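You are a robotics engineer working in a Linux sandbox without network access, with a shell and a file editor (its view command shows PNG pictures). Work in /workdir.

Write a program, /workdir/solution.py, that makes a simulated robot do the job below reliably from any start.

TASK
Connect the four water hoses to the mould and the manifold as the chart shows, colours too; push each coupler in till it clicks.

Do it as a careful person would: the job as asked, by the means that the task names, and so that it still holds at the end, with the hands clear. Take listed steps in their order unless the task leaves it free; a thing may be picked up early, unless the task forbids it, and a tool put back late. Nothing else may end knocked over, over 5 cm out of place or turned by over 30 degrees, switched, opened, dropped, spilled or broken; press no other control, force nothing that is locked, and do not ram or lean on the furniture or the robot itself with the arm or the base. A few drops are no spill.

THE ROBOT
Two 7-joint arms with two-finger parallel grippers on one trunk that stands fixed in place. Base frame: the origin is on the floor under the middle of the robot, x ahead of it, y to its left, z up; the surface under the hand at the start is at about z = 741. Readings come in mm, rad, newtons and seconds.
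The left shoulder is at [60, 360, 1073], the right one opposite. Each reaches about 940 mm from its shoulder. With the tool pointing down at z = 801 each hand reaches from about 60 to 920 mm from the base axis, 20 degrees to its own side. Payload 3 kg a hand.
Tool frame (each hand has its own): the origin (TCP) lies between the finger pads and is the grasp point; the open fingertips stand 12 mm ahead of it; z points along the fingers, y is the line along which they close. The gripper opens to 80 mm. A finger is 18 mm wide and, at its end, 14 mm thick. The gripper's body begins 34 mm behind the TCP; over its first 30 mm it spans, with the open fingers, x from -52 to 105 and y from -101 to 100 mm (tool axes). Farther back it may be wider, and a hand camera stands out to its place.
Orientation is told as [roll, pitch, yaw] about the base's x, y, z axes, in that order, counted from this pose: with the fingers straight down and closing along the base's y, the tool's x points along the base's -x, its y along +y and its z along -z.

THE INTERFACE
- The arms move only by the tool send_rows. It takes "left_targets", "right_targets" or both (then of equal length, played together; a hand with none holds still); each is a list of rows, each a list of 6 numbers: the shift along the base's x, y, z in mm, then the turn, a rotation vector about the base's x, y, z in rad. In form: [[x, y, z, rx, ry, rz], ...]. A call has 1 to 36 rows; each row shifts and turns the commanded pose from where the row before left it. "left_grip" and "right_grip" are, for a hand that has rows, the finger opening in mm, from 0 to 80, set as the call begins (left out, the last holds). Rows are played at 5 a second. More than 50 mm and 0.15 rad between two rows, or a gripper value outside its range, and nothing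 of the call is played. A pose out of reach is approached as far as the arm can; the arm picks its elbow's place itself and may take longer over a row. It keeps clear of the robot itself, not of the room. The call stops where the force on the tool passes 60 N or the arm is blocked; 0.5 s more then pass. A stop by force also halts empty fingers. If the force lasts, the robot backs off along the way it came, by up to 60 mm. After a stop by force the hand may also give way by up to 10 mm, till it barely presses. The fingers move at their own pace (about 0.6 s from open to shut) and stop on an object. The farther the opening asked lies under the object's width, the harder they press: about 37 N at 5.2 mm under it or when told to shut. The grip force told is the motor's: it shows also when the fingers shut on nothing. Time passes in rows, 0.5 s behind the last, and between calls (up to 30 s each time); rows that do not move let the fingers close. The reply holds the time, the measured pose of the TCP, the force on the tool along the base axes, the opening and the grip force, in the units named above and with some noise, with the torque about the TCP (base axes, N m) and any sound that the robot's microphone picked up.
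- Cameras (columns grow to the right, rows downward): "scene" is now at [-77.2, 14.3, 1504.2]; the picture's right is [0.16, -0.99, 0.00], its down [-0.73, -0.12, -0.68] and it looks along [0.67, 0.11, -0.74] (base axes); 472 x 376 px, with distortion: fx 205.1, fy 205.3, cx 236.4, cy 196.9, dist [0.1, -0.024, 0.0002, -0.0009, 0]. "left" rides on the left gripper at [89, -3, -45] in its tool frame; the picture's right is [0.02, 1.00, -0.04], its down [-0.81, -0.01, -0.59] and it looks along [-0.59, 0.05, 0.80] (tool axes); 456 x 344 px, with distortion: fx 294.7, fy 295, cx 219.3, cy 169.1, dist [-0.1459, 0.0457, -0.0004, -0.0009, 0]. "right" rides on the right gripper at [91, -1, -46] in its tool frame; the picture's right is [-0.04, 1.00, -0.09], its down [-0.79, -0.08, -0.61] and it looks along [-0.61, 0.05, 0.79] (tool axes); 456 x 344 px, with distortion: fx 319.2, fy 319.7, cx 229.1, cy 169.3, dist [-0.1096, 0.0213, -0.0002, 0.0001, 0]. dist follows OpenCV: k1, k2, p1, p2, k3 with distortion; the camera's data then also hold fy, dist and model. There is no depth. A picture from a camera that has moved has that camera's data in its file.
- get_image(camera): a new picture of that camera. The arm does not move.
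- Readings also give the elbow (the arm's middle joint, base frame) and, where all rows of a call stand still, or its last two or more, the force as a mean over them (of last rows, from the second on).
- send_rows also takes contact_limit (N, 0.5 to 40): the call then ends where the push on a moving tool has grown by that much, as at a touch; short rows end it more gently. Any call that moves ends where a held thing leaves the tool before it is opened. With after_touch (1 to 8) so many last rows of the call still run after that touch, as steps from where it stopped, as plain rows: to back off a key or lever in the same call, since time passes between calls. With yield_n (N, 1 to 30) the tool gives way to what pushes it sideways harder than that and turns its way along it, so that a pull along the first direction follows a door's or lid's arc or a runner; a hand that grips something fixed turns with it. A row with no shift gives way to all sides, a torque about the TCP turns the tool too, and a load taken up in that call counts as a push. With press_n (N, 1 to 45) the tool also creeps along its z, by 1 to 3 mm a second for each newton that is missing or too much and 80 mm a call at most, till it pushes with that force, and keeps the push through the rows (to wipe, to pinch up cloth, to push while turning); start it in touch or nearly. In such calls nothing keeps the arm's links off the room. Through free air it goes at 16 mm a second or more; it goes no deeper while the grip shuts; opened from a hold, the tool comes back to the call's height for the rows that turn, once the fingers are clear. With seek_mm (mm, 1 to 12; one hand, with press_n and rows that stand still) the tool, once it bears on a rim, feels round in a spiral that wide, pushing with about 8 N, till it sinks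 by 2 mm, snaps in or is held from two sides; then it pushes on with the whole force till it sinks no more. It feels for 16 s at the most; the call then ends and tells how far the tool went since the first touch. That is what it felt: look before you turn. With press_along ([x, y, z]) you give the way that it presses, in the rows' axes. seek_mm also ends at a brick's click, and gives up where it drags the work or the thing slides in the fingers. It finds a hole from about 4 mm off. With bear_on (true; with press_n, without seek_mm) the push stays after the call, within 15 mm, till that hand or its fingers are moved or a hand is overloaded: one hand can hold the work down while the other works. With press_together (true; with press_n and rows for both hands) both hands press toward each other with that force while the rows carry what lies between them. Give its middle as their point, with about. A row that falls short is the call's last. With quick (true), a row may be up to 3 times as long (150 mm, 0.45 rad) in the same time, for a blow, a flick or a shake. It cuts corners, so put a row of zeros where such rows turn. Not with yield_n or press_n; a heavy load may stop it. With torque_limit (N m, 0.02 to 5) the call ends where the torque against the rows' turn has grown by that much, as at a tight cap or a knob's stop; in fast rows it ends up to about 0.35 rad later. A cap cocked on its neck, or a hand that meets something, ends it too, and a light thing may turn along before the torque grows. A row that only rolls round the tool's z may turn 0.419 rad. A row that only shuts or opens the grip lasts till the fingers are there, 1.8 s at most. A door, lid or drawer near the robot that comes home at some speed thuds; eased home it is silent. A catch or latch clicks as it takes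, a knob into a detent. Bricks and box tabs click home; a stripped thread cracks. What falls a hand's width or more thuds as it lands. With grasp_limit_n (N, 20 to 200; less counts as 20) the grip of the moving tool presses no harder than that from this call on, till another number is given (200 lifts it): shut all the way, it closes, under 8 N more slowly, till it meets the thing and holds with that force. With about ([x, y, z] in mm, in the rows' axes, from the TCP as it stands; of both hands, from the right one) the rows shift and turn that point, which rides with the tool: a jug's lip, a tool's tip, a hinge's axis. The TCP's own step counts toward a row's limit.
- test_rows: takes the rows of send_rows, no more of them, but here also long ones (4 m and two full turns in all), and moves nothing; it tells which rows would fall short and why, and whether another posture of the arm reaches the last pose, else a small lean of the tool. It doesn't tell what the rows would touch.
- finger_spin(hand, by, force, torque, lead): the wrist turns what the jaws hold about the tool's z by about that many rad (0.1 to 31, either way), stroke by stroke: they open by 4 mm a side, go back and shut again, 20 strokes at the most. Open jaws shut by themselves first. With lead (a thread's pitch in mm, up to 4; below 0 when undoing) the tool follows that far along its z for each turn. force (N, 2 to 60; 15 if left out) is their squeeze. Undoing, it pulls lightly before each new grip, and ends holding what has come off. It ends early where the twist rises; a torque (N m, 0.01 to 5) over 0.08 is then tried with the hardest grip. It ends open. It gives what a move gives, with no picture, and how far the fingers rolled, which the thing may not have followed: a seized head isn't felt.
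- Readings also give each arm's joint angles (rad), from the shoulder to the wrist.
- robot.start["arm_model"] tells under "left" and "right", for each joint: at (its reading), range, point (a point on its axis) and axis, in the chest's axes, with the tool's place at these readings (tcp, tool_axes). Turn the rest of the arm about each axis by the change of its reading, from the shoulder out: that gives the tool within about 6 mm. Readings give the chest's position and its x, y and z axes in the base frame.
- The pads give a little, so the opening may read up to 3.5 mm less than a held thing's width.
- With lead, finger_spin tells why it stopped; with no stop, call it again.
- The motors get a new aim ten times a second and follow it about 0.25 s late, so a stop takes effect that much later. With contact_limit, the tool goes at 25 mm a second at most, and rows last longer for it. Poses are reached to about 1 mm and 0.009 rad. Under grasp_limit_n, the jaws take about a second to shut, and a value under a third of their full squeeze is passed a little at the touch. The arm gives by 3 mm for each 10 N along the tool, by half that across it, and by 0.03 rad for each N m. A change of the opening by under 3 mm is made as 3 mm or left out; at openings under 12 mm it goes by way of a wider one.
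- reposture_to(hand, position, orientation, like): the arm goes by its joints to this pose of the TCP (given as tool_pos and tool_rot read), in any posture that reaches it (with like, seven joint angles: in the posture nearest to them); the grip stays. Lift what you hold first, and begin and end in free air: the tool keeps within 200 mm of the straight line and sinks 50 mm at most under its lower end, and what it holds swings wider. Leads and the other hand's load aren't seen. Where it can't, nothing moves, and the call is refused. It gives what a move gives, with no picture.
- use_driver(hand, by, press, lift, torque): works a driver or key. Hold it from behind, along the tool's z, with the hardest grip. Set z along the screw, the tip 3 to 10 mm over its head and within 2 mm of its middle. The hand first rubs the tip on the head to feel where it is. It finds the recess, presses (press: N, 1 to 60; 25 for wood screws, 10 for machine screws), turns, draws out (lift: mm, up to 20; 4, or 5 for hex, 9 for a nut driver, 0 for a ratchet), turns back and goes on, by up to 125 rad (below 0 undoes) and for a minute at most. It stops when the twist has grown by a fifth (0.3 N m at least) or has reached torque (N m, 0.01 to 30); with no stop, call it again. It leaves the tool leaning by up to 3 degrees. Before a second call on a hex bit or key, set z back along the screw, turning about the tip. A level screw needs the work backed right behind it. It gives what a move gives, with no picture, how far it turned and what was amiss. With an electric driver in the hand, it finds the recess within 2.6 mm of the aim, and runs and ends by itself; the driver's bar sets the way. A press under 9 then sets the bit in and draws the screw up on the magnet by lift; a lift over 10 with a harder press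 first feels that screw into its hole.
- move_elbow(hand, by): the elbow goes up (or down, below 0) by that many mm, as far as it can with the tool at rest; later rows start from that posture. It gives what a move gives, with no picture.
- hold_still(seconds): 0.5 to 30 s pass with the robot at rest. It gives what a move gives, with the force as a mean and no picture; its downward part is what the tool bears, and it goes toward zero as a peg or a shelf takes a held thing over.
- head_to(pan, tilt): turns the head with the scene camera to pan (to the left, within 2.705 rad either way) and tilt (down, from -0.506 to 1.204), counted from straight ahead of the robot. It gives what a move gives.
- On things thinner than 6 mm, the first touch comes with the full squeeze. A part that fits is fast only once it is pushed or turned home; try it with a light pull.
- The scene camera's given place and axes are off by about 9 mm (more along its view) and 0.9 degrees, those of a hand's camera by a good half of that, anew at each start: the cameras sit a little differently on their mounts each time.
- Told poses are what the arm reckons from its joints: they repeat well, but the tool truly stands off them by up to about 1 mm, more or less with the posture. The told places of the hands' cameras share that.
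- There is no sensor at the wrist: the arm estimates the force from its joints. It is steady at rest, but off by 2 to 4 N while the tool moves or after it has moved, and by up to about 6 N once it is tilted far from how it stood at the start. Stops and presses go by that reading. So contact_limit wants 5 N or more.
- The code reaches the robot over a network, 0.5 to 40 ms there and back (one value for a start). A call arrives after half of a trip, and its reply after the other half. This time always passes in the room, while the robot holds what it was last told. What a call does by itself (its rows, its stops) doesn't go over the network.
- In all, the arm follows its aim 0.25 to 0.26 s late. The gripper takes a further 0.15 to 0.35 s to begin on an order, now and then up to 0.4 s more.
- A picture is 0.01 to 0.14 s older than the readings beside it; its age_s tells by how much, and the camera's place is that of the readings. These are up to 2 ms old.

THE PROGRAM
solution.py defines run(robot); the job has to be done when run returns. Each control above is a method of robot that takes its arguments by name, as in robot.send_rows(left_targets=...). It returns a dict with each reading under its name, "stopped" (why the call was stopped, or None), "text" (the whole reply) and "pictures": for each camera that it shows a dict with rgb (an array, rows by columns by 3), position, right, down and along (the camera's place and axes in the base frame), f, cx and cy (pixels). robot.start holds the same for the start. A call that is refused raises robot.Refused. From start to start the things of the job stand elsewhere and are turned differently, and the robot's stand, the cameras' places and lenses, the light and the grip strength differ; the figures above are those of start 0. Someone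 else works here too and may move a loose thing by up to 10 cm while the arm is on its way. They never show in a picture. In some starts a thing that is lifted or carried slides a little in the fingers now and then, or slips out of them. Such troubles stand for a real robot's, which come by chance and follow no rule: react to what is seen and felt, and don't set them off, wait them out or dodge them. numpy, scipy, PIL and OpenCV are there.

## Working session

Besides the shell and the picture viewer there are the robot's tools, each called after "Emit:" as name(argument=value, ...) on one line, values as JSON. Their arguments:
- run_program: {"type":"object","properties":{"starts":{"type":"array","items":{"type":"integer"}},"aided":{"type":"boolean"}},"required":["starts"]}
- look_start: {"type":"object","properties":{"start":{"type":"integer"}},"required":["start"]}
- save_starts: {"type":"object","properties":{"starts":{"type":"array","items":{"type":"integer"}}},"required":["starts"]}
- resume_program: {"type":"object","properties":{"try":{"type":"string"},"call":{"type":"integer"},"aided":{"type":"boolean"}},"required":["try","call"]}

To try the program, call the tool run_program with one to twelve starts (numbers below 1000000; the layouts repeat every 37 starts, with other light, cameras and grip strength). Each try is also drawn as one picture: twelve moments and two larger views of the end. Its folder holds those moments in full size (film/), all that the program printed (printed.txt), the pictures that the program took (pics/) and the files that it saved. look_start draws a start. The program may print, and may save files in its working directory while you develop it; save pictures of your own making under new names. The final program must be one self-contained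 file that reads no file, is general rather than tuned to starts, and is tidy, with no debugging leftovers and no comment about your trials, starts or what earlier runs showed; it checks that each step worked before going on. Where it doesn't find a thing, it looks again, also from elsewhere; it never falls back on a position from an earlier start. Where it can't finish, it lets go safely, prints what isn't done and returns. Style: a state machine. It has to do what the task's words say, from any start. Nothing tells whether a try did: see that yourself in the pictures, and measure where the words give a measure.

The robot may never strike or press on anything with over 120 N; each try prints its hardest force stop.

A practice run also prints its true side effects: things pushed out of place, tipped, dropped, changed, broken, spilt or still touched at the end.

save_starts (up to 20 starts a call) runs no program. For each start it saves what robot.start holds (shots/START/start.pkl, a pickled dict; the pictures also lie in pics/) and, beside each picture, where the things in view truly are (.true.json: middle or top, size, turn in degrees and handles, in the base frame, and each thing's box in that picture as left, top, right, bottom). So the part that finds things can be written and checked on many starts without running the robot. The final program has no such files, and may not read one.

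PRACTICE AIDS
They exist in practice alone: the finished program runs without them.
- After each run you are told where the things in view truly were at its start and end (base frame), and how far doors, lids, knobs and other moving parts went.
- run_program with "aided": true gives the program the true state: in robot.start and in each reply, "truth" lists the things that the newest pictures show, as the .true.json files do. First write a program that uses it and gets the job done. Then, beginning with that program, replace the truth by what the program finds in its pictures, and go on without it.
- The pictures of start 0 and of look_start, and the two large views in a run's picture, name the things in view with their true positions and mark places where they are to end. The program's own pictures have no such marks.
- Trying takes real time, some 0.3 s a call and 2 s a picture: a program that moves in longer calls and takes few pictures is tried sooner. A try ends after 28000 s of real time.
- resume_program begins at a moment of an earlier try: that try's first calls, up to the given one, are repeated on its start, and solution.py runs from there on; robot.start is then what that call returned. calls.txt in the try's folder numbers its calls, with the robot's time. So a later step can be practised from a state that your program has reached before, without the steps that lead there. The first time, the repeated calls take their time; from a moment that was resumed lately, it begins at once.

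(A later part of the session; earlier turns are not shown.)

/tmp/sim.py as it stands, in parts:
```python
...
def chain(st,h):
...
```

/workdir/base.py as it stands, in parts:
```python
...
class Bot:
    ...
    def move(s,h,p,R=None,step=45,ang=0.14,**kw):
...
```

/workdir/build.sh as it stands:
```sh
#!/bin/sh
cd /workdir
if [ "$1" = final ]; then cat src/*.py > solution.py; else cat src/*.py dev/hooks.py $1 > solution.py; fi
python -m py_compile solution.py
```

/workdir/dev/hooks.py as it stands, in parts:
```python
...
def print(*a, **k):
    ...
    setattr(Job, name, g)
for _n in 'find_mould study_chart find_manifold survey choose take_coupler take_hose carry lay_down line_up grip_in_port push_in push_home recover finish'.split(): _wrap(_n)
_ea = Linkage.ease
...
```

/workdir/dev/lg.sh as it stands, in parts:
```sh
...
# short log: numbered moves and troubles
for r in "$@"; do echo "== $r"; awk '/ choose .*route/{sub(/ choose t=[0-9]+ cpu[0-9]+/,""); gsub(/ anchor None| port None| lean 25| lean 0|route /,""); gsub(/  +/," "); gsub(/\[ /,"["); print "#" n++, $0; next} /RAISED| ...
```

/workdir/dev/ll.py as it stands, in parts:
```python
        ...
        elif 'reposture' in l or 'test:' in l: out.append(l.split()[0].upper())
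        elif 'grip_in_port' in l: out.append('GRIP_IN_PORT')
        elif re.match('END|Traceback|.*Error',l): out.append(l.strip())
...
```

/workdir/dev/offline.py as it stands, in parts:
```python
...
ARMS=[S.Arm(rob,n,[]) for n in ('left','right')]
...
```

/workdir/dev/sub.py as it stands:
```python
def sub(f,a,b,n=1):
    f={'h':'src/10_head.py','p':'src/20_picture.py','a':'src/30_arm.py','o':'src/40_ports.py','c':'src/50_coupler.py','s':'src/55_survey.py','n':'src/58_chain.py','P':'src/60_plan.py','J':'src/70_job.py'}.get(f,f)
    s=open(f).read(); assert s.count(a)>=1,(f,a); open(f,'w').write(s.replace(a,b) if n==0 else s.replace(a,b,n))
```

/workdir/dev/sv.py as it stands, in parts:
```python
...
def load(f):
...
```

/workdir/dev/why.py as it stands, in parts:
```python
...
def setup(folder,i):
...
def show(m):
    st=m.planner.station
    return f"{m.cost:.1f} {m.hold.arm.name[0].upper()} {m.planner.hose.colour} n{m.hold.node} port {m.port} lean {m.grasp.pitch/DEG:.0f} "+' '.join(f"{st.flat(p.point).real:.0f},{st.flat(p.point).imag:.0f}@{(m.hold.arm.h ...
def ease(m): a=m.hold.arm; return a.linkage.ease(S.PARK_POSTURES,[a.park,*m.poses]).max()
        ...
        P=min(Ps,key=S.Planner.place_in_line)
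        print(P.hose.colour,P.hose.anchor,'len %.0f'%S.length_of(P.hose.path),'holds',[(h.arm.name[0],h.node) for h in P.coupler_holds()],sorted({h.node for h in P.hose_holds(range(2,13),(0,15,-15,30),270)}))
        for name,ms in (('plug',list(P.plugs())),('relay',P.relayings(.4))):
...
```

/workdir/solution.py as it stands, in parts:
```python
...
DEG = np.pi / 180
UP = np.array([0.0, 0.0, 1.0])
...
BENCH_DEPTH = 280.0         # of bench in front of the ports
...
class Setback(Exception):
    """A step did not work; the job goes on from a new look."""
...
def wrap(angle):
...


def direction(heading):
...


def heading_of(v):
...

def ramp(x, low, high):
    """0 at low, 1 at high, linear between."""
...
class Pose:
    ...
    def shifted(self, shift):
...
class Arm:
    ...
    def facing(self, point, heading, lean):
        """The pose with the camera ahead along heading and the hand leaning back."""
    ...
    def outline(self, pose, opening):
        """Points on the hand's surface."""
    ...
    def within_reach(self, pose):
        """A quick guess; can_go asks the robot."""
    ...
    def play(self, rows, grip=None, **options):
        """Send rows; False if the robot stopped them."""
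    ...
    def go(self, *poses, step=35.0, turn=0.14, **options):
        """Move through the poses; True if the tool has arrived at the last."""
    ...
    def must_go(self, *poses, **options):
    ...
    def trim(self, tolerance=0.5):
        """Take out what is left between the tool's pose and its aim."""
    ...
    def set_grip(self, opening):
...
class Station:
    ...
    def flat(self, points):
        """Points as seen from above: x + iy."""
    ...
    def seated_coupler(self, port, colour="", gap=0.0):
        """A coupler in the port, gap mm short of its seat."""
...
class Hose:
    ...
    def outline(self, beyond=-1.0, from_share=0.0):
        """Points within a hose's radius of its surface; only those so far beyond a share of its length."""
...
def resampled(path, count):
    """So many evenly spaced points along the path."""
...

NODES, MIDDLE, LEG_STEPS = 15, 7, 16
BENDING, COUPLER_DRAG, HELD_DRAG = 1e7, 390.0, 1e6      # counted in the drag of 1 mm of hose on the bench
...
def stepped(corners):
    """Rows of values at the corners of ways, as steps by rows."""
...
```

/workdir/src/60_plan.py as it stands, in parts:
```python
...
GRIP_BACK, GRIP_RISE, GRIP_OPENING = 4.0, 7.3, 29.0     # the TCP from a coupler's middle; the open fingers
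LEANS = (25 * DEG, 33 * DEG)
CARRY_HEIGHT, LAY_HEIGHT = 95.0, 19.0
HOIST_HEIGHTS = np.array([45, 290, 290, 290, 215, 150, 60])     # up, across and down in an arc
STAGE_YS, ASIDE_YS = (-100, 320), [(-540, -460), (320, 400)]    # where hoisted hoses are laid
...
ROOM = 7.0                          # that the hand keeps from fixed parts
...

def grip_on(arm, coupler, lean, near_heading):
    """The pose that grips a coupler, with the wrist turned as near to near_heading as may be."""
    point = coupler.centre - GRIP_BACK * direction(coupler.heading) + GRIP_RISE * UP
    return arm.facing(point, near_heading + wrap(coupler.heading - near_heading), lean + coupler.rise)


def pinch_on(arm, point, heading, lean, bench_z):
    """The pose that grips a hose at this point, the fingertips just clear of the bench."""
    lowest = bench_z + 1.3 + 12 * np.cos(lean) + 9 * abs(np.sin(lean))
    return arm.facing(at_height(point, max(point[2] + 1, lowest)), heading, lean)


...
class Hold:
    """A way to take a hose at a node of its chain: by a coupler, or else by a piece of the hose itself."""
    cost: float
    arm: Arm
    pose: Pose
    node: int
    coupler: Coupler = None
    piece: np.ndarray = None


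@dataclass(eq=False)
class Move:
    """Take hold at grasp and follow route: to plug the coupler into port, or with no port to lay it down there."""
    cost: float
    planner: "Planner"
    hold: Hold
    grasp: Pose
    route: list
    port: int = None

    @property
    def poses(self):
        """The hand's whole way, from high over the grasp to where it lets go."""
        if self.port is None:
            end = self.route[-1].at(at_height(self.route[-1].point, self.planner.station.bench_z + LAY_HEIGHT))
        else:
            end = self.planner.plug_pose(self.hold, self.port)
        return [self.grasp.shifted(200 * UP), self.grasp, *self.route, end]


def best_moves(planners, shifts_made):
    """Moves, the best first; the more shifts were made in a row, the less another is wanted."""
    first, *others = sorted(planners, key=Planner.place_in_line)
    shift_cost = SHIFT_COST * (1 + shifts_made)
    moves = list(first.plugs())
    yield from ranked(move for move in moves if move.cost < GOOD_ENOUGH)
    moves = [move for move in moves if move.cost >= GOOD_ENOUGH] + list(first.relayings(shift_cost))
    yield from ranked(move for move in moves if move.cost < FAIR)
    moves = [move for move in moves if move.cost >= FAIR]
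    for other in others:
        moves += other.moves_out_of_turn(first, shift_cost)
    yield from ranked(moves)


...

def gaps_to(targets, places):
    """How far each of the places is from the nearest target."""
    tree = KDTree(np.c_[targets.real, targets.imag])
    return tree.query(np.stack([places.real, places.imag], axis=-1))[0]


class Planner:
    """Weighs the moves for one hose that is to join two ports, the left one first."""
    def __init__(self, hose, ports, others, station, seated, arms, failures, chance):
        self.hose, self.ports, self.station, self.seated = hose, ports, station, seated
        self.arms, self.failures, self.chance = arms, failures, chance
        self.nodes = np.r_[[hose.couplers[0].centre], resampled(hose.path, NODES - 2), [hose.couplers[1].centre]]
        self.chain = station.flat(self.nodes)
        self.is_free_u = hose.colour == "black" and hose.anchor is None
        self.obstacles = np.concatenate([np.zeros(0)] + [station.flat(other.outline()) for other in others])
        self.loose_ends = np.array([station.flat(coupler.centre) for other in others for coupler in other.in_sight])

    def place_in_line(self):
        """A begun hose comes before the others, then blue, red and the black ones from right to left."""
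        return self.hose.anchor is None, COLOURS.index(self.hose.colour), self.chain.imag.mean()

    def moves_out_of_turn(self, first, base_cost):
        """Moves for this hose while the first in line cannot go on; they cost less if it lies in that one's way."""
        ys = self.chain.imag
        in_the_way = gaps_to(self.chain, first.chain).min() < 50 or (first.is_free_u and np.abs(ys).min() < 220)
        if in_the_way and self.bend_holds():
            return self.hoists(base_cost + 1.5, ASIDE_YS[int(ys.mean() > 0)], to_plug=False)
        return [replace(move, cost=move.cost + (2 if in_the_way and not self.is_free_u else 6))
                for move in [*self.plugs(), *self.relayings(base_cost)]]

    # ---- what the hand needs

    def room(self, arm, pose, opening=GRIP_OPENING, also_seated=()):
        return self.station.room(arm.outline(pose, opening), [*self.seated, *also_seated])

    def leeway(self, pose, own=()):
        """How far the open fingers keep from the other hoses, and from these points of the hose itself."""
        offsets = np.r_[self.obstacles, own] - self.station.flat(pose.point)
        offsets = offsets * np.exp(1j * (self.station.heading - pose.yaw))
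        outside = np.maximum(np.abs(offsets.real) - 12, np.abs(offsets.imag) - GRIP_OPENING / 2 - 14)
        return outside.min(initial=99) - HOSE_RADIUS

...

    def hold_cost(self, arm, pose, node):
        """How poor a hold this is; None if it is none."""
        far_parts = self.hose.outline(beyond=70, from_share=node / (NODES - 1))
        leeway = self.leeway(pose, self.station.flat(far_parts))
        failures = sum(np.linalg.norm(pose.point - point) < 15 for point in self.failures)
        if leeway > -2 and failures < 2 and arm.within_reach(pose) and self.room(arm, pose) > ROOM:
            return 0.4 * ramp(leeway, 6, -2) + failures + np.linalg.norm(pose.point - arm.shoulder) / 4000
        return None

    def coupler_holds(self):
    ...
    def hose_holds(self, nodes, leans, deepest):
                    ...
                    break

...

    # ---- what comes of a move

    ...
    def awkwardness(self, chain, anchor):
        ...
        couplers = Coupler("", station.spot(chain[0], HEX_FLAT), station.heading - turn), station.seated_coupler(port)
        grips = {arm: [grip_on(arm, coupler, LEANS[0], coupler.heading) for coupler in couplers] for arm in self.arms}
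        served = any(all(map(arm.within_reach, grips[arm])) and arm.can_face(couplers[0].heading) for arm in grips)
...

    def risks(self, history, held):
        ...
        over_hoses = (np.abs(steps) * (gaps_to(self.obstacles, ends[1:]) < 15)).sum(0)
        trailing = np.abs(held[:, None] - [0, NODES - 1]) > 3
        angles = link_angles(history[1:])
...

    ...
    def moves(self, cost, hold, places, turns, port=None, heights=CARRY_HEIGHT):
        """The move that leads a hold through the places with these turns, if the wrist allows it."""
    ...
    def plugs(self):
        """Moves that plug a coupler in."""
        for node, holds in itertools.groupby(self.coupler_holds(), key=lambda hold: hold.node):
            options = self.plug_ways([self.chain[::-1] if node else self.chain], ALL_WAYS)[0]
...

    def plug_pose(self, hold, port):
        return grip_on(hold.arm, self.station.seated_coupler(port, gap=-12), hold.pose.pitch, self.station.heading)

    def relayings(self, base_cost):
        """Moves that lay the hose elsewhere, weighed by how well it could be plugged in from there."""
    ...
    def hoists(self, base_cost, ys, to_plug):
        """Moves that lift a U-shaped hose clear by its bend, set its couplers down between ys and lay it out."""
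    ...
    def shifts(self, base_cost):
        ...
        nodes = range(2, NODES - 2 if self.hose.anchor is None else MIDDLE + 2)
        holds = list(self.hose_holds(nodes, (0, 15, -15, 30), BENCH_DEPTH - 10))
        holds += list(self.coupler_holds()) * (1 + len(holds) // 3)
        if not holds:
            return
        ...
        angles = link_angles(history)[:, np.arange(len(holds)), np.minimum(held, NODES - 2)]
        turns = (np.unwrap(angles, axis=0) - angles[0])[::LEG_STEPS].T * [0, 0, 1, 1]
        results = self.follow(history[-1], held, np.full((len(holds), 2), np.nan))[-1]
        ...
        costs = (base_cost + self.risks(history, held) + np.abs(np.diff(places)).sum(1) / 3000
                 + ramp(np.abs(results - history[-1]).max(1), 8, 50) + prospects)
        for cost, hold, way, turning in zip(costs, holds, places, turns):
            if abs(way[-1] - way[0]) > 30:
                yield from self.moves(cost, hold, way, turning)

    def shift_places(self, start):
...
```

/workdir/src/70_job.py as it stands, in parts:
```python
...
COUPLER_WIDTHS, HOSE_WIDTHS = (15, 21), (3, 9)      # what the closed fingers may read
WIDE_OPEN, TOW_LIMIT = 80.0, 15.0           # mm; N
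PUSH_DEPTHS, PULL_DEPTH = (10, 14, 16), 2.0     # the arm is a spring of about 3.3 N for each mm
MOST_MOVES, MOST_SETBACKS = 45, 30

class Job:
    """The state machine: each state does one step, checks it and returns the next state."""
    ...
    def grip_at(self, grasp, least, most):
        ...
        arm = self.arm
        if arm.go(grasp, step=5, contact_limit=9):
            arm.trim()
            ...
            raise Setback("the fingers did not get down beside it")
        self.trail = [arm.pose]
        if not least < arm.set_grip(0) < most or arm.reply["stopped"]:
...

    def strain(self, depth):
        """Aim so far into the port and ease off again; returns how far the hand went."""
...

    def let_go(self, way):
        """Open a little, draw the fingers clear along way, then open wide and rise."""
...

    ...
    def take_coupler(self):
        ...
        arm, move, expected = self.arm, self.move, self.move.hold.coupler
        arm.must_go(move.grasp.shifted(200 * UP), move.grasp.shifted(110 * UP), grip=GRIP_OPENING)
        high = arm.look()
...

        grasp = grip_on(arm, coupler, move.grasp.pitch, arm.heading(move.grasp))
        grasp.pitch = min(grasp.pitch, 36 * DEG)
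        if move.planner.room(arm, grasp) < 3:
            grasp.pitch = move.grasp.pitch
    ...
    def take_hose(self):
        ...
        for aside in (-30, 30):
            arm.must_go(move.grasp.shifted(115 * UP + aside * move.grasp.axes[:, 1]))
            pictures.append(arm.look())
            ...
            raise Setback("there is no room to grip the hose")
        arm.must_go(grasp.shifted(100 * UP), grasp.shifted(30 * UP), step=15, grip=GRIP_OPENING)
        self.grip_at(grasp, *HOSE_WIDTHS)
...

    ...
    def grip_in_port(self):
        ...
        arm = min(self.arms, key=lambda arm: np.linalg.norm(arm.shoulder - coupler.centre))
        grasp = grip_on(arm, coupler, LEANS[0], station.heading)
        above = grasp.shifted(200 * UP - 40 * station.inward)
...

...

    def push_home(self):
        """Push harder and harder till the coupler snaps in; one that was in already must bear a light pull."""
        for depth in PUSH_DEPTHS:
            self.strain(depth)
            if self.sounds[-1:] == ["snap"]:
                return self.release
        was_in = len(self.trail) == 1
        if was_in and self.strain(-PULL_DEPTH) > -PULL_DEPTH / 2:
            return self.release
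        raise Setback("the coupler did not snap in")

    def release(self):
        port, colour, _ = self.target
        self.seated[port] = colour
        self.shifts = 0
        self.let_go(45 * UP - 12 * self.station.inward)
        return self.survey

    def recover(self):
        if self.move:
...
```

```bash
cd /workdir && cp solution.py /tmp/sol_017.py && cp -r src /tmp/src_017 && python - <<'E'
import sys; sys.path.insert(0,'dev')
from sub import sub
import re
def between(f,a,b,new):
    s=open(f).read(); i=s.index(a); j=s.index(b,i); open(f,'w').write(s[:i]+new+s[j:])
P='src/60_plan.py'; J='src/70_job.py'
between(P,'def grip_on','def pinch_on','''def grip_on(arm, coupler, heading, lean):
    """The pose that grips a coupler."""
    point = coupler.centre - GRIP_BACK * direction(coupler.heading) + GRIP_RISE * UP
    return arm.facing(point, heading, lean + coupler.rise * np.cos(heading - coupler.heading))


''')
sub('P','''    node: int
    coupler: Coupler = None
    piece: np.ndarray = None
''','''    node: int
    skew: float             # of the fingers against the hose
    opening: float
    coupler: Coupler
    piece: np.ndarray
''')
sub('P','LEANS = (25 * DEG, 33 * DEG)\n','''LEANS, TOW_LEANS = np.radians([25, 33]), np.radians([0, 15, -15, 30])
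SKEWS = np.radians([0, 25, -25, 50, -50])
''')
sub('P','''def gaps_to(''','''def is_inside(arch, places):
    """Whether the places lie between a connected hose and the ports."""
    return np.abs(np.angle((arch[1:] - places[..., None]) / (arch[:-1] - places[..., None])).sum(-1)) > np.pi


def gaps_to(''')
between(P,'        self.loose_ends = ','    # ---- what the hand needs','''        self.loose_ends = np.array([station.flat(coupler.centre) for other in others for coupler in other.in_sight])
        self.arches = [station.flat(other.path) for other in others if not other.in_sight]
        self.depth = -self.chain.real.mean()

    def place_in_line(self):
        """A begun hose comes first, then the long ones from the ports outward, then the black ones from the right."""
        is_black = self.hose.colour == "black"
        return self.hose.anchor is None, is_black, self.chain.imag.mean() if is_black else self.depth

    def moves_out_of_turn(self, first, base_cost):
        """Moves for this hose while the first in line cannot go on.

        They cost less if it lies in that one's way, and more if it would shut that one in at the ports.
        """
        ys = self.chain.imag
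        in_the_way = gaps_to(self.chain, first.chain).min() < 50 or (first.is_free_u and np.abs(ys).min() < 220)
        if in_the_way and self.bend_holds():
            return self.hoists(base_cost + 1.5, ASIDE_YS[int(ys.mean() > 0)], to_plug=False)
        extra = (2 if in_the_way and not self.is_free_u else 6) + 5 * ramp(first.depth, 150, 80)
        return [replace(move, cost=move.cost + extra) for move in [*self.plugs(), *self.relayings(base_cost)]]

''')
sub('P','def leeway(self, pose, own=()):','def leeway(self, pose, own=(), opening=GRIP_OPENING):')
sub('P','np.abs(offsets.imag) - GRIP_OPENING / 2 - 14','np.abs(offsets.imag) - opening / 2 - 14')
between(P,'    def hold_cost','    # ---- what comes of a move','''    def hold(self, arm, node, side, skew, lean):
        """The hold at a node with the hand turned by side and skew; None if there is no room for it."""
        coupler, piece, cost = dict(zip(ENDS, self.hose.couplers)).get(node), None, 0.7 * abs(skew)
        if coupler:
            pose = grip_on(arm, coupler, coupler.heading + side + skew, lean)
        else:
            piece = resampled(self.nodes[node - 1:node + 2], 9)[2:-2]
            heading = heading_of(piece[-1] - piece[0]) + side + skew
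            pose = pinch_on(arm, self.nodes[node], heading, lean, self.station.bench_z)
            cost += 0.25 + 0.03 * min(node, NODES - 1 - node) + 0.7 * abs(lean)
        opening = max(((GRIP_OPENING if coupler else 18) + 18 * abs(np.sin(skew))) / np.cos(skew), GRIP_OPENING)
        far_parts = self.hose.outline(beyond=70, from_share=node / (NODES - 1))
        leeway = self.leeway(pose, self.station.flat(far_parts), opening)
        failures = sum(np.linalg.norm(pose.point - point) < 15 for point in self.failures)
        if leeway > -2 and failures < 2 and arm.within_reach(pose) and self.room(arm, pose, opening) > ROOM:
            cost += 0.4 * ramp(leeway, 6, -2) + failures + np.linalg.norm(pose.point - arm.shoulder) / 4000
            return Hold(cost, arm, pose, node, skew, opening, coupler, piece)
        return None

    def holds(self, nodes, leans, skews, sides=(0, np.pi)):
        """The plainest hold that there is for each node, arm and side."""
        found = [next(filter(None, (self.hold(arm, node, side, skew, lean) for skew in skews for lean in leans)), None)
                 for node, arm, side in itertools.product(nodes, self.arms, sides)]
        return list(filter(None, found))

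    def nodes_within(self, nodes, depth):
        return [node for node in nodes if -self.chain[node].real < depth]

    def bend_holds(self):
        nodes = self.nodes_within(range(MIDDLE - 1, MIDDLE + 2), BENCH_DEPTH + 35) if self.is_free_u else []
        return self.holds(nodes, TOW_LEANS[:3], SKEWS[:3]) + self.holds(nodes, TOW_LEANS[3:], SKEWS[:3])

''')
sub('P','''        self.is_free_u =''','''        self.seen_ends = [node for node, coupler in zip(ENDS, hose.couplers) if coupler in hose.in_sight]
        self.is_free_u =''')
sub('P','grip_on(arm, coupler, LEANS[0], coupler.heading)','grip_on(arm, coupler, coupler.heading, LEANS[0])')
sub('P','''        for node, holds in itertools.groupby(self.coupler_holds(), key=lambda hold: hold.node):''','''        for node, holds in itertools.groupby(self.holds(self.seen_ends, LEANS, [0], [0]), key=lambda hold: hold.node):''')
sub('P','gap=-12), hold.pose.pitch, self.station.heading)','gap=-12), self.station.heading, hold.pose.pitch)')
sub('P','''        holds = list(self.hose_holds(nodes, (0, 15, -15, 30), BENCH_DEPTH - 10))
        holds += list(self.coupler_holds()) * (1 + len(holds) // 3)
''','''        holds = self.holds(self.nodes_within(nodes, BENCH_DEPTH - 10), TOW_LEANS, SKEWS)
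        holds += self.holds(self.seen_ends, [*LEANS, *TOW_LEANS[:3]], SKEWS) * (1 + len(holds) // 6)
''')
sub('P','''+ ramp(np.abs(results - history[-1]).max(1), 8, 50) + prospects)
''','''+ ramp(np.abs(results - history[-1]).max(1), 8, 50) + 6 * self.hooked_arches(places) + prospects)
''')
sub('P','''self.moves(cost, hold, way, turning)
''','''self.moves(cost, hold, way, (turning - hold.skew) * [0, 0, 1, 1])

    def hooked_arches(self, places):
        """For each way, how many connected hoses it would drag along if this hose lies under them."""
        insides = [is_inside(arch, stepped(places)) for arch in self.arches
                   if not is_inside(arch, self.chain[ENDS]).any()]
        return sum(inside[0] & ~inside.all(0) for inside in insides)
''')
sub('P','[::LEG_STEPS].T * [0, 0, 1, 1]','[::LEG_STEPS].T')
sub('n','NODES, MIDDLE, LEG_STEPS = 15, 7, 16','NODES, MIDDLE, ENDS, LEG_STEPS = 15, 7, [0, 14], 16')
sub('P','held[:, None] - [0, NODES - 1]','held[:, None] - ENDS')

sub('J','''PUSH_DEPTHS, PULL_DEPTH = (10, 14, 16), 2.0     # the arm is a spring of about 3.3 N for each mm
''','''HARDEST_PUSH, ARM_STIFFNESS = 56.0, 5.0     # N; N for each mm, at the most
TRIAL_PULL, FERRULE_BACK = 2.0, 32.0
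''')
between(J,'        if arm.go(grasp, step=5, contact_limit=9):','        self.trail = [arm.pose]','''        if not any(arm.go(grasp.shifted(lift * UP), step=4, contact_limit=9) for lift in (0.0, 1.2)):
            raise Setback("the fingers did not get down beside it")
        arm.trim()
''')
between(J,'    def strain','    def let_go','''    @property
    def has_snapped(self):
        return self.sounds[-1:] == ["snap"]

    def strain(self, steps):
        """Aim into the port by these steps, then ease off again; returns how far the hand went."""
        arm, inward = self.arm, self.station.inward
        start, depth = arm.pose.point, 0.0
        for step in steps:
            depth += step
            if not arm.play([[*(step / 5 * inward), 0, 0, 0]] * 5 + arm.REST * 2) or self.has_snapped:
                break
        went = (arm.pose.point - start) @ inward
        if not arm.reply["stopped"]:
            arm.play([[*((went - depth) / 2 * inward), 0, 0, 0]] * 2 + arm.REST)
        return went

    def push(self):
        """Push harder and harder; True if the coupler has snapped in."""
        self.strain((HARDEST_PUSH - np.linalg.norm(self.arm.force)) / ARM_STIFFNESS for _ in range(5))
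        return self.has_snapped

''')
between(J,'    def push_home','    def release','''    def push_home(self):
        """Push till the coupler snaps in; one that was in already must bear a light pull instead."""
        was_in = len(self.trail) == 1
        if self.push() or (was_in and self.strain([-TRIAL_PULL]) > -TRIAL_PULL / 2):
            return self.release
        return self.push_at_collar

    def push_at_collar(self):
        """The fingers may slide before the coupler snaps in: shut them on its ferrule and push at its collar."""
        arm, station = self.arm, self.station
        arm.set_grip(GRIP_OPENING)
        behind = station.seated_coupler(self.target[0], gap=FERRULE_BACK)
        arm.must_go(grip_on(arm, behind, station.heading, LEANS[0]), step=5)
        arm.trim()
        if arm.set_grip(0) > HOSE_WIDTHS[0] and self.push():
            return self.release
        raise Setback("the coupler did not snap in")

''')
sub('J','grip_on(arm, coupler, LEANS[0], station.heading)','grip_on(arm, coupler, station.heading, LEANS[0])')
sub('J','''move.grasp.shifted(110 * UP), grip=GRIP_OPENING)''','''move.grasp.shifted(110 * UP), grip=move.hold.opening)''')
sub('J','''        grasp = grip_on(arm, coupler, move.grasp.pitch, arm.heading(move.grasp))
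''','''        heading = arm.heading(move.grasp) + wrap(coupler.heading - expected.heading)
        grasp = grip_on(arm, coupler, heading, move.grasp.pitch)
''')
sub('J','move.planner.room(arm, grasp)','move.planner.room(arm, grasp, move.hold.opening)',0)
sub('J','grasp.shifted(30 * UP), step=15, grip=GRIP_OPENING)','grasp.shifted(30 * UP), step=15, grip=move.hold.opening)')
sub('J','shifted(115 * UP + aside','shifted(125 * UP + aside')
sub('dev/hooks.py','push_in push_home recover','push_in push_home push_at_collar recover')
sub('dev/why.py',"for h in P.coupler_holds()],sorted({h.node for h in P.hose_holds(range(2,13),(0,15,-15,30),270)}))","for h in P.holds(P.seen_ends,S.LEANS,[0],[0])],sorted({h.node for h in P.holds([*P.seen_ends,*range(2,13)],S.TOW_LEANS,S.SKEWS)}))")
sub('dev/why.py',"lean {m.grasp.pitch/DEG:.0f} ","lean {m.grasp.pitch/DEG:.0f} skew {m.hold.skew/DEG:.0f} ")
sub('dev/hooks.py',"lean {m.grasp.pitch/DEG:.0f} ","lean {m.grasp.pitch/DEG:.0f} skew {m.hold.skew/DEG:.0f} ")
sub('dev/lg.sh',"| lean 0|","| lean 0| skew 0|")
sub('dev/ll.py',"elif 'grip_in_port' in l: out.append('GRIP_IN_PORT')","elif 'grip_in_port' in l or 'push_at_collar' in l: out.append(l.split()[1].upper())")
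sub('dev/ll.py',"); n+=1",")+re.sub(r'.* skew -?(\\d+) .*\\n',r'/\\1',l).replace('/0','')*(' skew ' in l); n+=1") if 0 else None
sub('dev/ll.py',"; n+=1","; n+=1\n            k=re.search(r' skew -?([1-9]\\d)',l); out[-1]+=f'/{k[1]}' if k else ''")
E
./build.sh && time python dev/why.py 017_start20 4 017_start23 0 5 017_start19 0 2 3
```

```text
== 017_start20 4 {3: 'blue', 6: 'blue', 7: 'red'}
red 7 len 395 holds [] [0, 2, 8, 9, 10, 11, 12]
  plug 0
  relay 364
    raw 0.9 L red n0 port None lean 25 skew 25 -112,30@278 -130,30@278 -168,18@264 -206,6@272 True
    ok  0.9 L red n0 port None lean 25 skew 25 -113,26@278 -130,30@278 -168,18@264 -206,6@272 ease 0.50
    ok  0.9 R red n0 port None lean 25 skew 25 -113,26@-82 -130,30@-82 -163,14@-98 -196,-1@-94 ease 0.50
    ok  0.9 L red n0 port None lean 25 skew 25 -113,26@278 -130,30@278 -175,-8@258 -221,-45@261 ease 0.50
  chosen 0 0.9 L red n0 port None lean 0 skew 25 -113,26@98 -130,30@98 -179,-21@74 -227,-71@76
== 017_start23 0 {}
blue None len 397 holds [] [0, 3]
  plug 0
  relay 381
    raw 5.3 L blue n0 port None lean 25 skew -50 -124,-274@180 -235,-274@180 -323,-125@179 -146,24@107 True
    ok  5.3 L blue n0 port None lean 25 skew -50 -121,-271@180 -235,-274@180 -323,-125@179 -146,24@107 ease 0.42
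    ok  5.3 R blue n0 port None lean 25 skew -50 -121,-271@-180 -235,-274@-180 -288,-123@-188 -139,27@-253 ease 0.41
    ok  5.3 L blue n0 port None lean 25 skew -50 -121,-271@180 -235,-274@180 -241,-364@241 -191,-454@254 ease 0.36
  chosen 0 5.2 L blue n0 port None lean 25 skew -50 -121,-271@180 -130,-274@180 -328,-373@227 -160,-472@262
== 017_start23 5 {5: 'red', 7: 'red'}
blue None len 388 holds [] []
  plug 0
  relay 0
  chosen 0 11.5 L black n0 port 4 lean 25 skew 0 -75,110@27 -130,112@27 -130,28@27 -130,-72@0
== 017_start19 0 {}
red None len 394 holds [] [0, 2, 3, 4, 5, 6, 7, 8, 9, 10, 11, 12, 14]
  plug 0
  relay 349
    raw 3.2 R red n0 port None lean 25 skew 50 -66,-301@-24 -130,-301@-24 -183,-332@-103 -237,-363@-109 True
    ok  3.2 R red n0 port None lean 25 skew 50 -67,-298@-24 -130,-301@-24 -183,-332@-103 -237,-363@-109 ease 0.41
    ok  3.6 L red n0 port None lean 0 skew 50 -67,-298@156 -235,-301@156 -189,-363@86 -143,-425@93 ease 0.45
    ok  3.6 R red n2 port None lean 15 skew 25 -83,-241@-51 -130,-241@-51 -187,-291@-91 -245,-342@-98 ease 0.31
  chosen 0 3.7 R red n0 port None lean 25 skew 50 -67,-298@-24 -130,-301@-24 -264,-461@-108 -168,-620@-86
== 017_start19 2 {6: 'blue', 3: 'blue'}
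red None len 393 holds [] [3, 4, 5, 6, 9, 10, 11, 12, 14]
  plug 0
  relay 388
    raw 2.9 L red n14 port None lean 33 skew 0 -105,142@271 -130,142@271 -325,190@303 -153,238@263 True
    ok  2.9 L red n14 port None lean 33 skew 0 -105,138@271 -130,142@271 -325,190@303 -153,238@263 ease -0.02
    ok  3.0 L red n14 port None lean 33 skew 0 -105,138@271 -235,142@271 -192,165@279 -150,189@270 ease 0.20
    ok  3.3 L red n14 port None lean 33 skew 0 -105,138@271 -130,142@271 -157,151@282 -184,160@287 ease 0.28
  chosen 0 2.9 L red n14 port None lean 33 skew 0 -105,138@271 -235,142@271 -210,156@284 -186,171@277
== 017_start19 3 {6: 'blue'}
blue 6 len 393 holds [] [4, 5, 6, 7, 8, 9, 10, 12]
  plug 0
  relay 366
    raw 3.2 R blue n7 port None lean 0 skew 0 -164,-128@-259 -164,-128@-259 -186,-224@-265 -208,-320@-206 True
    ok  3.2 R blue n7 port None lean 0 skew 0 -164,-128@-259 -164,-128@-259 -186,-224@-265 -208,-320@-206 ease 0.31
    ok  3.3 R blue n6 port None lean 0 skew 0 -168,-97@-269 -168,-97@-269 -199,-196@-285 -230,-294@-242 ease 0.26
    ok  3.8 L blue n5 port None lean 0 skew 0 -164,-66@80 -164,-66@80 -240,-176@90 -176,-286@74 ease 0.49
  chosen 1 3.6 L blue n4 port None lean 0 skew -25 -157,-34@231 -157,-34@231 -196,-121@242 -236,-209@257
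real	4m44.156s
user	5m45.786s
sys	0m3.121s
```

View /workdir/v/m.png

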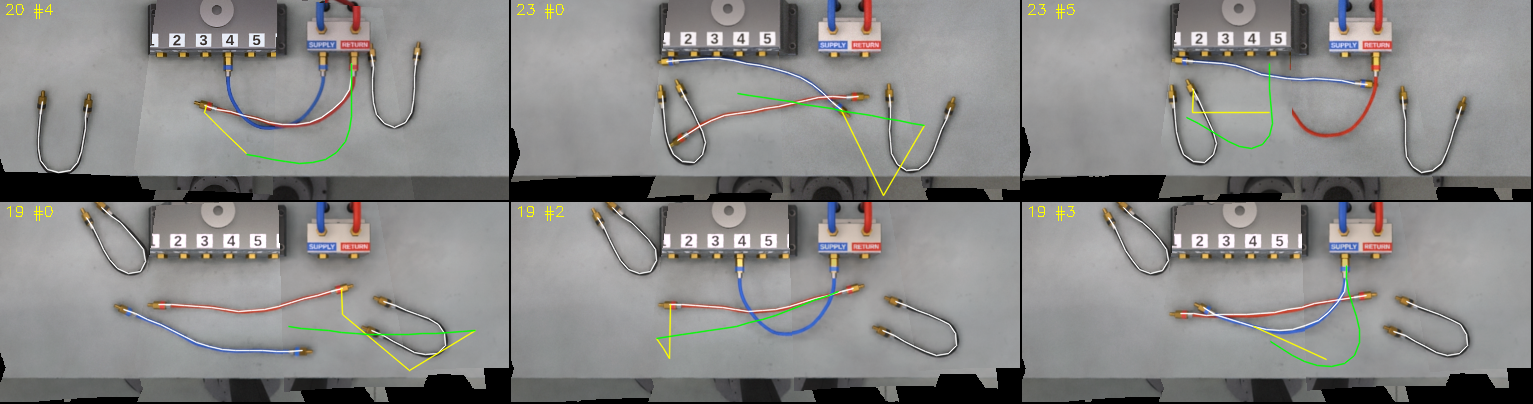

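```bash
cd /workdir && cat > /tmp/q.py <<'E'
import sys; sys.path.insert(0,'/workdir/dev')
from why import *
d,J,Ps=setup('017_start23',5); P=min(Ps,key=S.Planner.place_in_line); st=d['st']
print(np.round(P.chain))
for node in range(2,13):
    piece=S.resampled(P.nodes[node-1:node+2],9)[2:-2]; out=[]
    for sk in (25,50,62):
        best=(-99,)
        for side in (0,np.pi):
          for sg in (1,-1):
            for lean in (0,15,-15,-25,30,38):
                pose=S.pinch_on(ARMS[0],P.nodes[node],S.heading_of(piece[-1]-piece[0])+side+sg*sk*DEG,lean*DEG,st.bench_z)
                op=(18+18*np.sin(sk*DEG))/np.cos(sk*DEG)
                best=max(best,(round(P.room(ARMS[0],pose,op)),round(P.leeway(pose,(),op)),lean))
        out.append(best)
    print(node,out)
E
python /tmp/q.py
```

```text
[ -5.+136.j  -6.+105.j  -8. +73.j -12. +41.j -17.  +9.j -26. -22.j
 -36. -53.j -43. -84.j -47.-116.j -48.-149.j -48.-181.j -49.-213.j
 -53.-246.j -60.-277.j -61.-308.j]
2 [(-59, 34, 38), (-35, 46, 38), (-20, 8, 38)]
3 [(-59, 60, 30), (-32, 42, 38), (-12, 27, 38)]
4 [(-53, 63, 38), (-18, 60, 38), (-7, 50, -25)]
5 [(-38, 44, 38), (-10, 41, 38), (-8, 36, -25)]
6 [(-30, 24, 38), (-10, 16, 38), (-7, 7, 38)]
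7 [(-24, 2, 38), (-9, -11, 38), (-7, -11, 38)]
8 [(-10, -15, 38), (-8, -14, 38), (-8, -16, 38)]
9 [(-3, 1, 15), (-4, -11, 38), (0, -14, -15)]
10 [(-11, 22, 15), (-6, 14, 38), (5, 4, 38)]
11 [(-6, 48, 15), (-7, 38, -25), (-4, 29, 0)]
12 [(-7, 36, -25), (-2, 27, 0), (0, 19, 0)]
```

Emit:
save_starts(starts=[37,74,60])

```text
shots/37: start.pkl, pics/000_scene.true.json, pics/000_right.true.json, pics/000_left.true.json
shots/74: start.pkl, pics/000_scene.true.json, pics/000_right.true.json, pics/000_left.true.json
shots/60: start.pkl, pics/000_scene.true.json, pics/000_right.true.json, pics/000_left.true.json
```

```bash
cd /workdir && python - <<'E'
import json,glob
for s in (0,37,74,60):
    seen=[]
    for f in glob.glob(f'shots/{s}/**/*scene*.true.json',recursive=True):
        j=json.load(open(f)); j=j if isinstance(j,list) else j.get('things',j)
        print(s,[(t['name'][:9],[round(x) for x in t.get('centre',t.get('middle',[0,0,0]))[:2]]) for t in j if 'coupler' in t['name']])
E
cat > /tmp/q.py <<'E'
import sys; sys.path.insert(0,'/workdir/dev')
from why import *
init={}
for f in sorted(glob.glob('/workdir/runs/01[4-7]_start*')):
    n=f.split('start')[1]
    if n in init: continue
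    d,J,Ps=setup(f.split('/')[-1],0); init[n]=(n,d['st'],[P.hose for P in Ps])
    print(n,*[f"{P.hose.colour} {-P.chain.real.max():.0f}/{P.depth:.0f}/{-P.chain.real.min():.0f} y{P.chain.imag.mean():.0f}" for P in Ps],sep=' | ')
pickle.dump(list(init.values()),open('/tmp/init.pkl','wb'))
E
python /tmp/q.py
```

```text
0 [('blue hose', [595, 289]), ('blue hose', [683, -149]), ('red hose ', [646, 145]), ('red hose ', [576, -290]), ('black hos', [704, 462]), ('black hos', [717, 402]), ('black hos', [649, -255]), ('black hos', [628, -343])]
37 [('blue hose', [595, 289]), ('blue hose', [683, -149]), ('red hose ', [649, 149]), ('red hose ', [566, -288]), ('black hos', [704, 461]), ('black hos', [717, 402]), ('black hos', [649, -255]), ('black hos', [628, -343])]
74 [('blue hose', [595, 289]), ('blue hose', [683, -149]), ('red hose ', [650, 149]), ('red hose ', [562, -286]), ('black hos', [704, 461]), ('black hos', [718, 401]), ('black hos', [649, -255]), ('black hos', [628, -343])]
60 [('blue hose', [706, 348]), ('blue hose', [612, -65]), ('red hose ', [518, 309]), ('red hose ', [640, -108]), ('black hos', [624, 349]), ('black hos', [643, 312]), ('black hos', [656, -185]), ('black hos', [633, -334])]
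2 | blue 63/139/196 y-71 | red 203/225/256 y-65 | black 33/139/223 y265 | black -63/33/98 y-558
3 | blue 104/134/150 y25 | red 186/265/315 y-74 | black -61/42/123 y294 | black -6/83/161 y-390
0 | blue 14/68/104 y-82 | red 38/78/122 y-219 | black 48/149/232 y-426 | black -17/76/159 y257
1 | blue 75/154/212 y-100 | red 74/176/228 y-207 | black 23/105/181 y-398 | black -77/19/105 y301
11 | blue 33/99/127 y19 | red 203/255/297 y1 | black -11/91/167 y248 | black -53/39/113 y-537
12 | blue 69/148/177 y-104 | red 60/132/223 y-53 | black -29/80/157 y-430 | black -59/43/118 y191
4 | blue 69/150/201 y-117 | red 169/222/264 y-80 | black 50/154/237 y146 | black -80/22/97 y-488
7 | blue 11/44/106 y37 | red 227/278/311 y-19 | black -29/70/153 y229 | black -87/26/107 y-401
5 | blue 87/95/117 y-95 | red 194/252/283 y-49 | black 5/102/184 y275 | black -16/32/82 y-550
6 | blue 67/148/185 y-139 | red 68/85/101 y18 | black 6/97/175 y-509 | black -43/59/136 y211
8 | blue 116/177/212 y-91 | red 193/257/305 y-58 | black 116/222/300 y-477 | black 8/80/140 y328
9 | blue 42/75/94 y-128 | red 113/153/171 y-84 | black -2/109/185 y286 | black -51/42/127 y-428
10 | blue 62/98/121 y-85 | red 191/215/272 y-27 | black -82/-7/56 y375 | black -122/-49/12 y-442
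13 | blue 20/74/134 y-109 | red 179/221/248 y-77 | black -29/62/112 y-476 | black -94/10/93 y311
14 | blue 12/82/124 y-67 | red 183/233/258 y-19 | black -57/43/116 y-481 | black 84/185/262 y206
15 | blue 80/122/160 y22 | red 90/114/131 y-105 | black 8/114/195 y-432 | black -13/86/169 y241
16 | blue 85/187/239 y-71 | red 195/236/271 y-82 | black -108/-7/74 y284 | black -82/30/109 y-473
17 | blue 60/134/180 y-62 | red 223/243/259 y-42 | black -76/14/96 y246 | black -94/10/93 y-467
18 | blue 106/146/181 y-108 | red 48/76/142 y-225 | black -90/22/99 y-421 | black 39/133/216 y266
19 | blue 116/187/217 y14 | red 66/102/121 y-82 | black 97/169/226 y-469 | black -129/-44/31 y239
20 | blue 108/207/275 y-21 | red 95/185/235 y30 | black -15/79/163 y-425 | black 21/123/209 y109
21 | blue 38/87/127 y-97 | red 55/124/167 y42 | black -12/87/170 y229 | black -104/-10/74 y-421
22 | blue 30/89/119 y-114 | red 128/157/216 y-81 | black 53/154/240 y155 | black -109/3/82 y-471
23 | blue -1/34/124 y-72 | red 91/126/196 y-90 | black 85/188/267 y-444 | black 72/167/248 y109
```

```bash
cd /workdir && python - <<'E'
import sys; sys.path.insert(0,'dev')
from sub import sub
sub('P','''        extra = (2 if in_the_way and not self.is_free_u else 6) + 5 * ramp(first.depth, 150, 80)
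''','''        may_overtake = not self.is_free_u and (in_the_way or first.hose.anchor is None)
        extra = (2 if may_overtake else 6) + 5 * ramp(first.depth, 100, 60)
''')
E
cat > /tmp/collar.py <<'E'

MOST_MOVES = 4
Job.push_home = lambda s: s.push_at_collar
E
./build.sh /tmp/collar.py
```

```text
(no output)
```

Emit:
run_program(starts=[17], aided=true)

```text
start 17: the program ran to its end; ended at 443 s after 272 calls; force stops 0; side effects: none; picture: runs/019_start17/film.png
truly, at the start (base frame, mm): blue water hose middle [620.0, -23.0, 748.0]; blue hose coupler middle [689.0, 176.0, 751.0], turned -33.0 degrees; blue hose coupler middle [679.0, -221.0, 751.0], turned -144.0 degrees; red water hose middle [517.0, -10.0, 748.0]; red hose coupler middle [520.0, 213.0, 751.0], turned -5.0 degrees; red hose coupler middle [557.0, -229.0, 751.0], turned -163.0 degrees; black water hose middle [711.0, 286.0, 748.0]; black hose coupler middle [806.0, 358.0, 751.0], turned -73.0 degrees; black hose coupler middle [818.0, 301.0, 751.0], turned -56.0 degrees; black water hose middle [765.0, -423.0, 748.0]; black hose coupler middle [851.0, -337.0, 751.0], turned -66.0 degrees; black hose coupler middle [889.0, -439.0, 751.0], turned -78.0 degrees
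truly, at the end (base frame, mm): blue water hose middle [652.0, -100.0, 775.0]; blue hose coupler middle [750.0, 25.0, 795.0], turned -86.0 degrees; blue hose coupler middle [768.0, -207.0, 795.0], turned -86.0 degrees; red water hose middle [653.0, -181.0, 778.0]; red hose coupler middle [758.0, -70.0, 795.0], turned -86.0 degrees; red hose coupler middle [773.0, -273.0, 795.0], turned -86.0 degrees; black water hose middle [711.0, 286.0, 748.0]; black hose coupler middle [806.0, 358.0, 751.0], turned -73.0 degrees; black hose coupler middle [818.0, 301.0, 751.0], turned -56.0 degrees; black water hose middle [765.0, -423.0, 748.0]; black hose coupler middle [851.0, -337.0, 751.0], turned -66.0 degrees; black hose coupler middle [889.0, -439.0, 751.0], turned -78.0 degrees
Giving up: too many attempts
Not done: black hose to 1, black hose to 3, black hose to 2, black hose to 5
```

```bash
cd /workdir && ./build.sh; for n in $(awk '/push_at_collar/{print $1}' runs/019_start17/log.txt | head -2); do awk -v n=$n '$1>=n && $1<=n+11' runs/019_start17/joints.txt | cut -d'|' -f2-; echo; done; grep "heard=snap" runs/019_start17/log.txt
```

```text
 762.7 -207.6 801.9 | -5.6 -0.6 0.0 | 18.6
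 762.6 -207.7 801.9 | 1.0 1.0 -1.2 | 28.5
 732.8 -210.1 801.8 | -0.3 2.4 -1.6 | 28.5
 731.9 -209.4 801.9 | 0.2 2.5 -1.5 | 28.5
 731.9 -209.8 801.4 | -0.4 1.8 -2.0 | 10.3
 733.2 -209.5 801.5 | -30.7 -4.2 1.8 | 10.3
 734.2 -209.8 801.6 | -42.8 -8.6 4.3 | 10.3
 734.2 -209.8 801.5 | 0.5 -0.6 -1.9 | 10.3
 733.2 -208.8 801.6 | 0.5 2.1 -1.0 | 30.0
 721.7 -210.3 845.2 | 0.2 2.5 -1.7 | 30.0
 721.4 -209.8 846.1 | 0.4 2.7 -1.3 | 80.2
 721.6 -209.4 941.2 | 0.1 0.8 -1.8 | 80.2

 745.1 25.2 802.4 | -5.8 2.2 -0.9 | 18.6
 745.9 24.9 802.3 | -1.6 2.5 -1.0 | 28.5
 714.1 23.1 801.8 | -0.1 1.9 0.1 | 28.5
 714.0 23.1 801.9 | -0.4 1.9 0.3 | 9.9
 715.2 22.3 802.4 | -29.1 8.4 5.0 | 10.3
 716.3 22.3 803.3 | -42.5 13.7 7.0 | 10.3
 716.2 22.8 803.5 | -0.3 -0.4 2.0 | 10.3
 716.1 23.3 801.8 | 0.1 1.6 -0.3 | 30.0
 704.8 22.4 846.3 | -2.4 0.8 -2.0 | 30.0
 704.8 22.5 846.4 | -2.5 0.5 -1.8 | 79.8
 704.3 23.1 941.1 | -1.4 0.5 -1.3 | 79.8
 665.3 43.1 1133.2 | -1.7 1.9 0.3 | 79.8

    call 103 stopped=None heard=snap F=[-42.8, -8.6, 4.3] at [ -44.9 -257.8   58.9] w=10.3
    call 149 stopped=None heard=snap F=[-42.5, 13.7, 7.0] at [-45.6 -25.   60.6] w=10.3
    call 201 stopped=None heard=snap F=[-45.3, -8.4, 5.1] at [ -44.6 -323.8   59.1] w=10.3
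    call 253 stopped=None heard=snap F=[-41.2, 11.5, 7.0] at [ -45.5 -120.9   60. ] w=10.3
```

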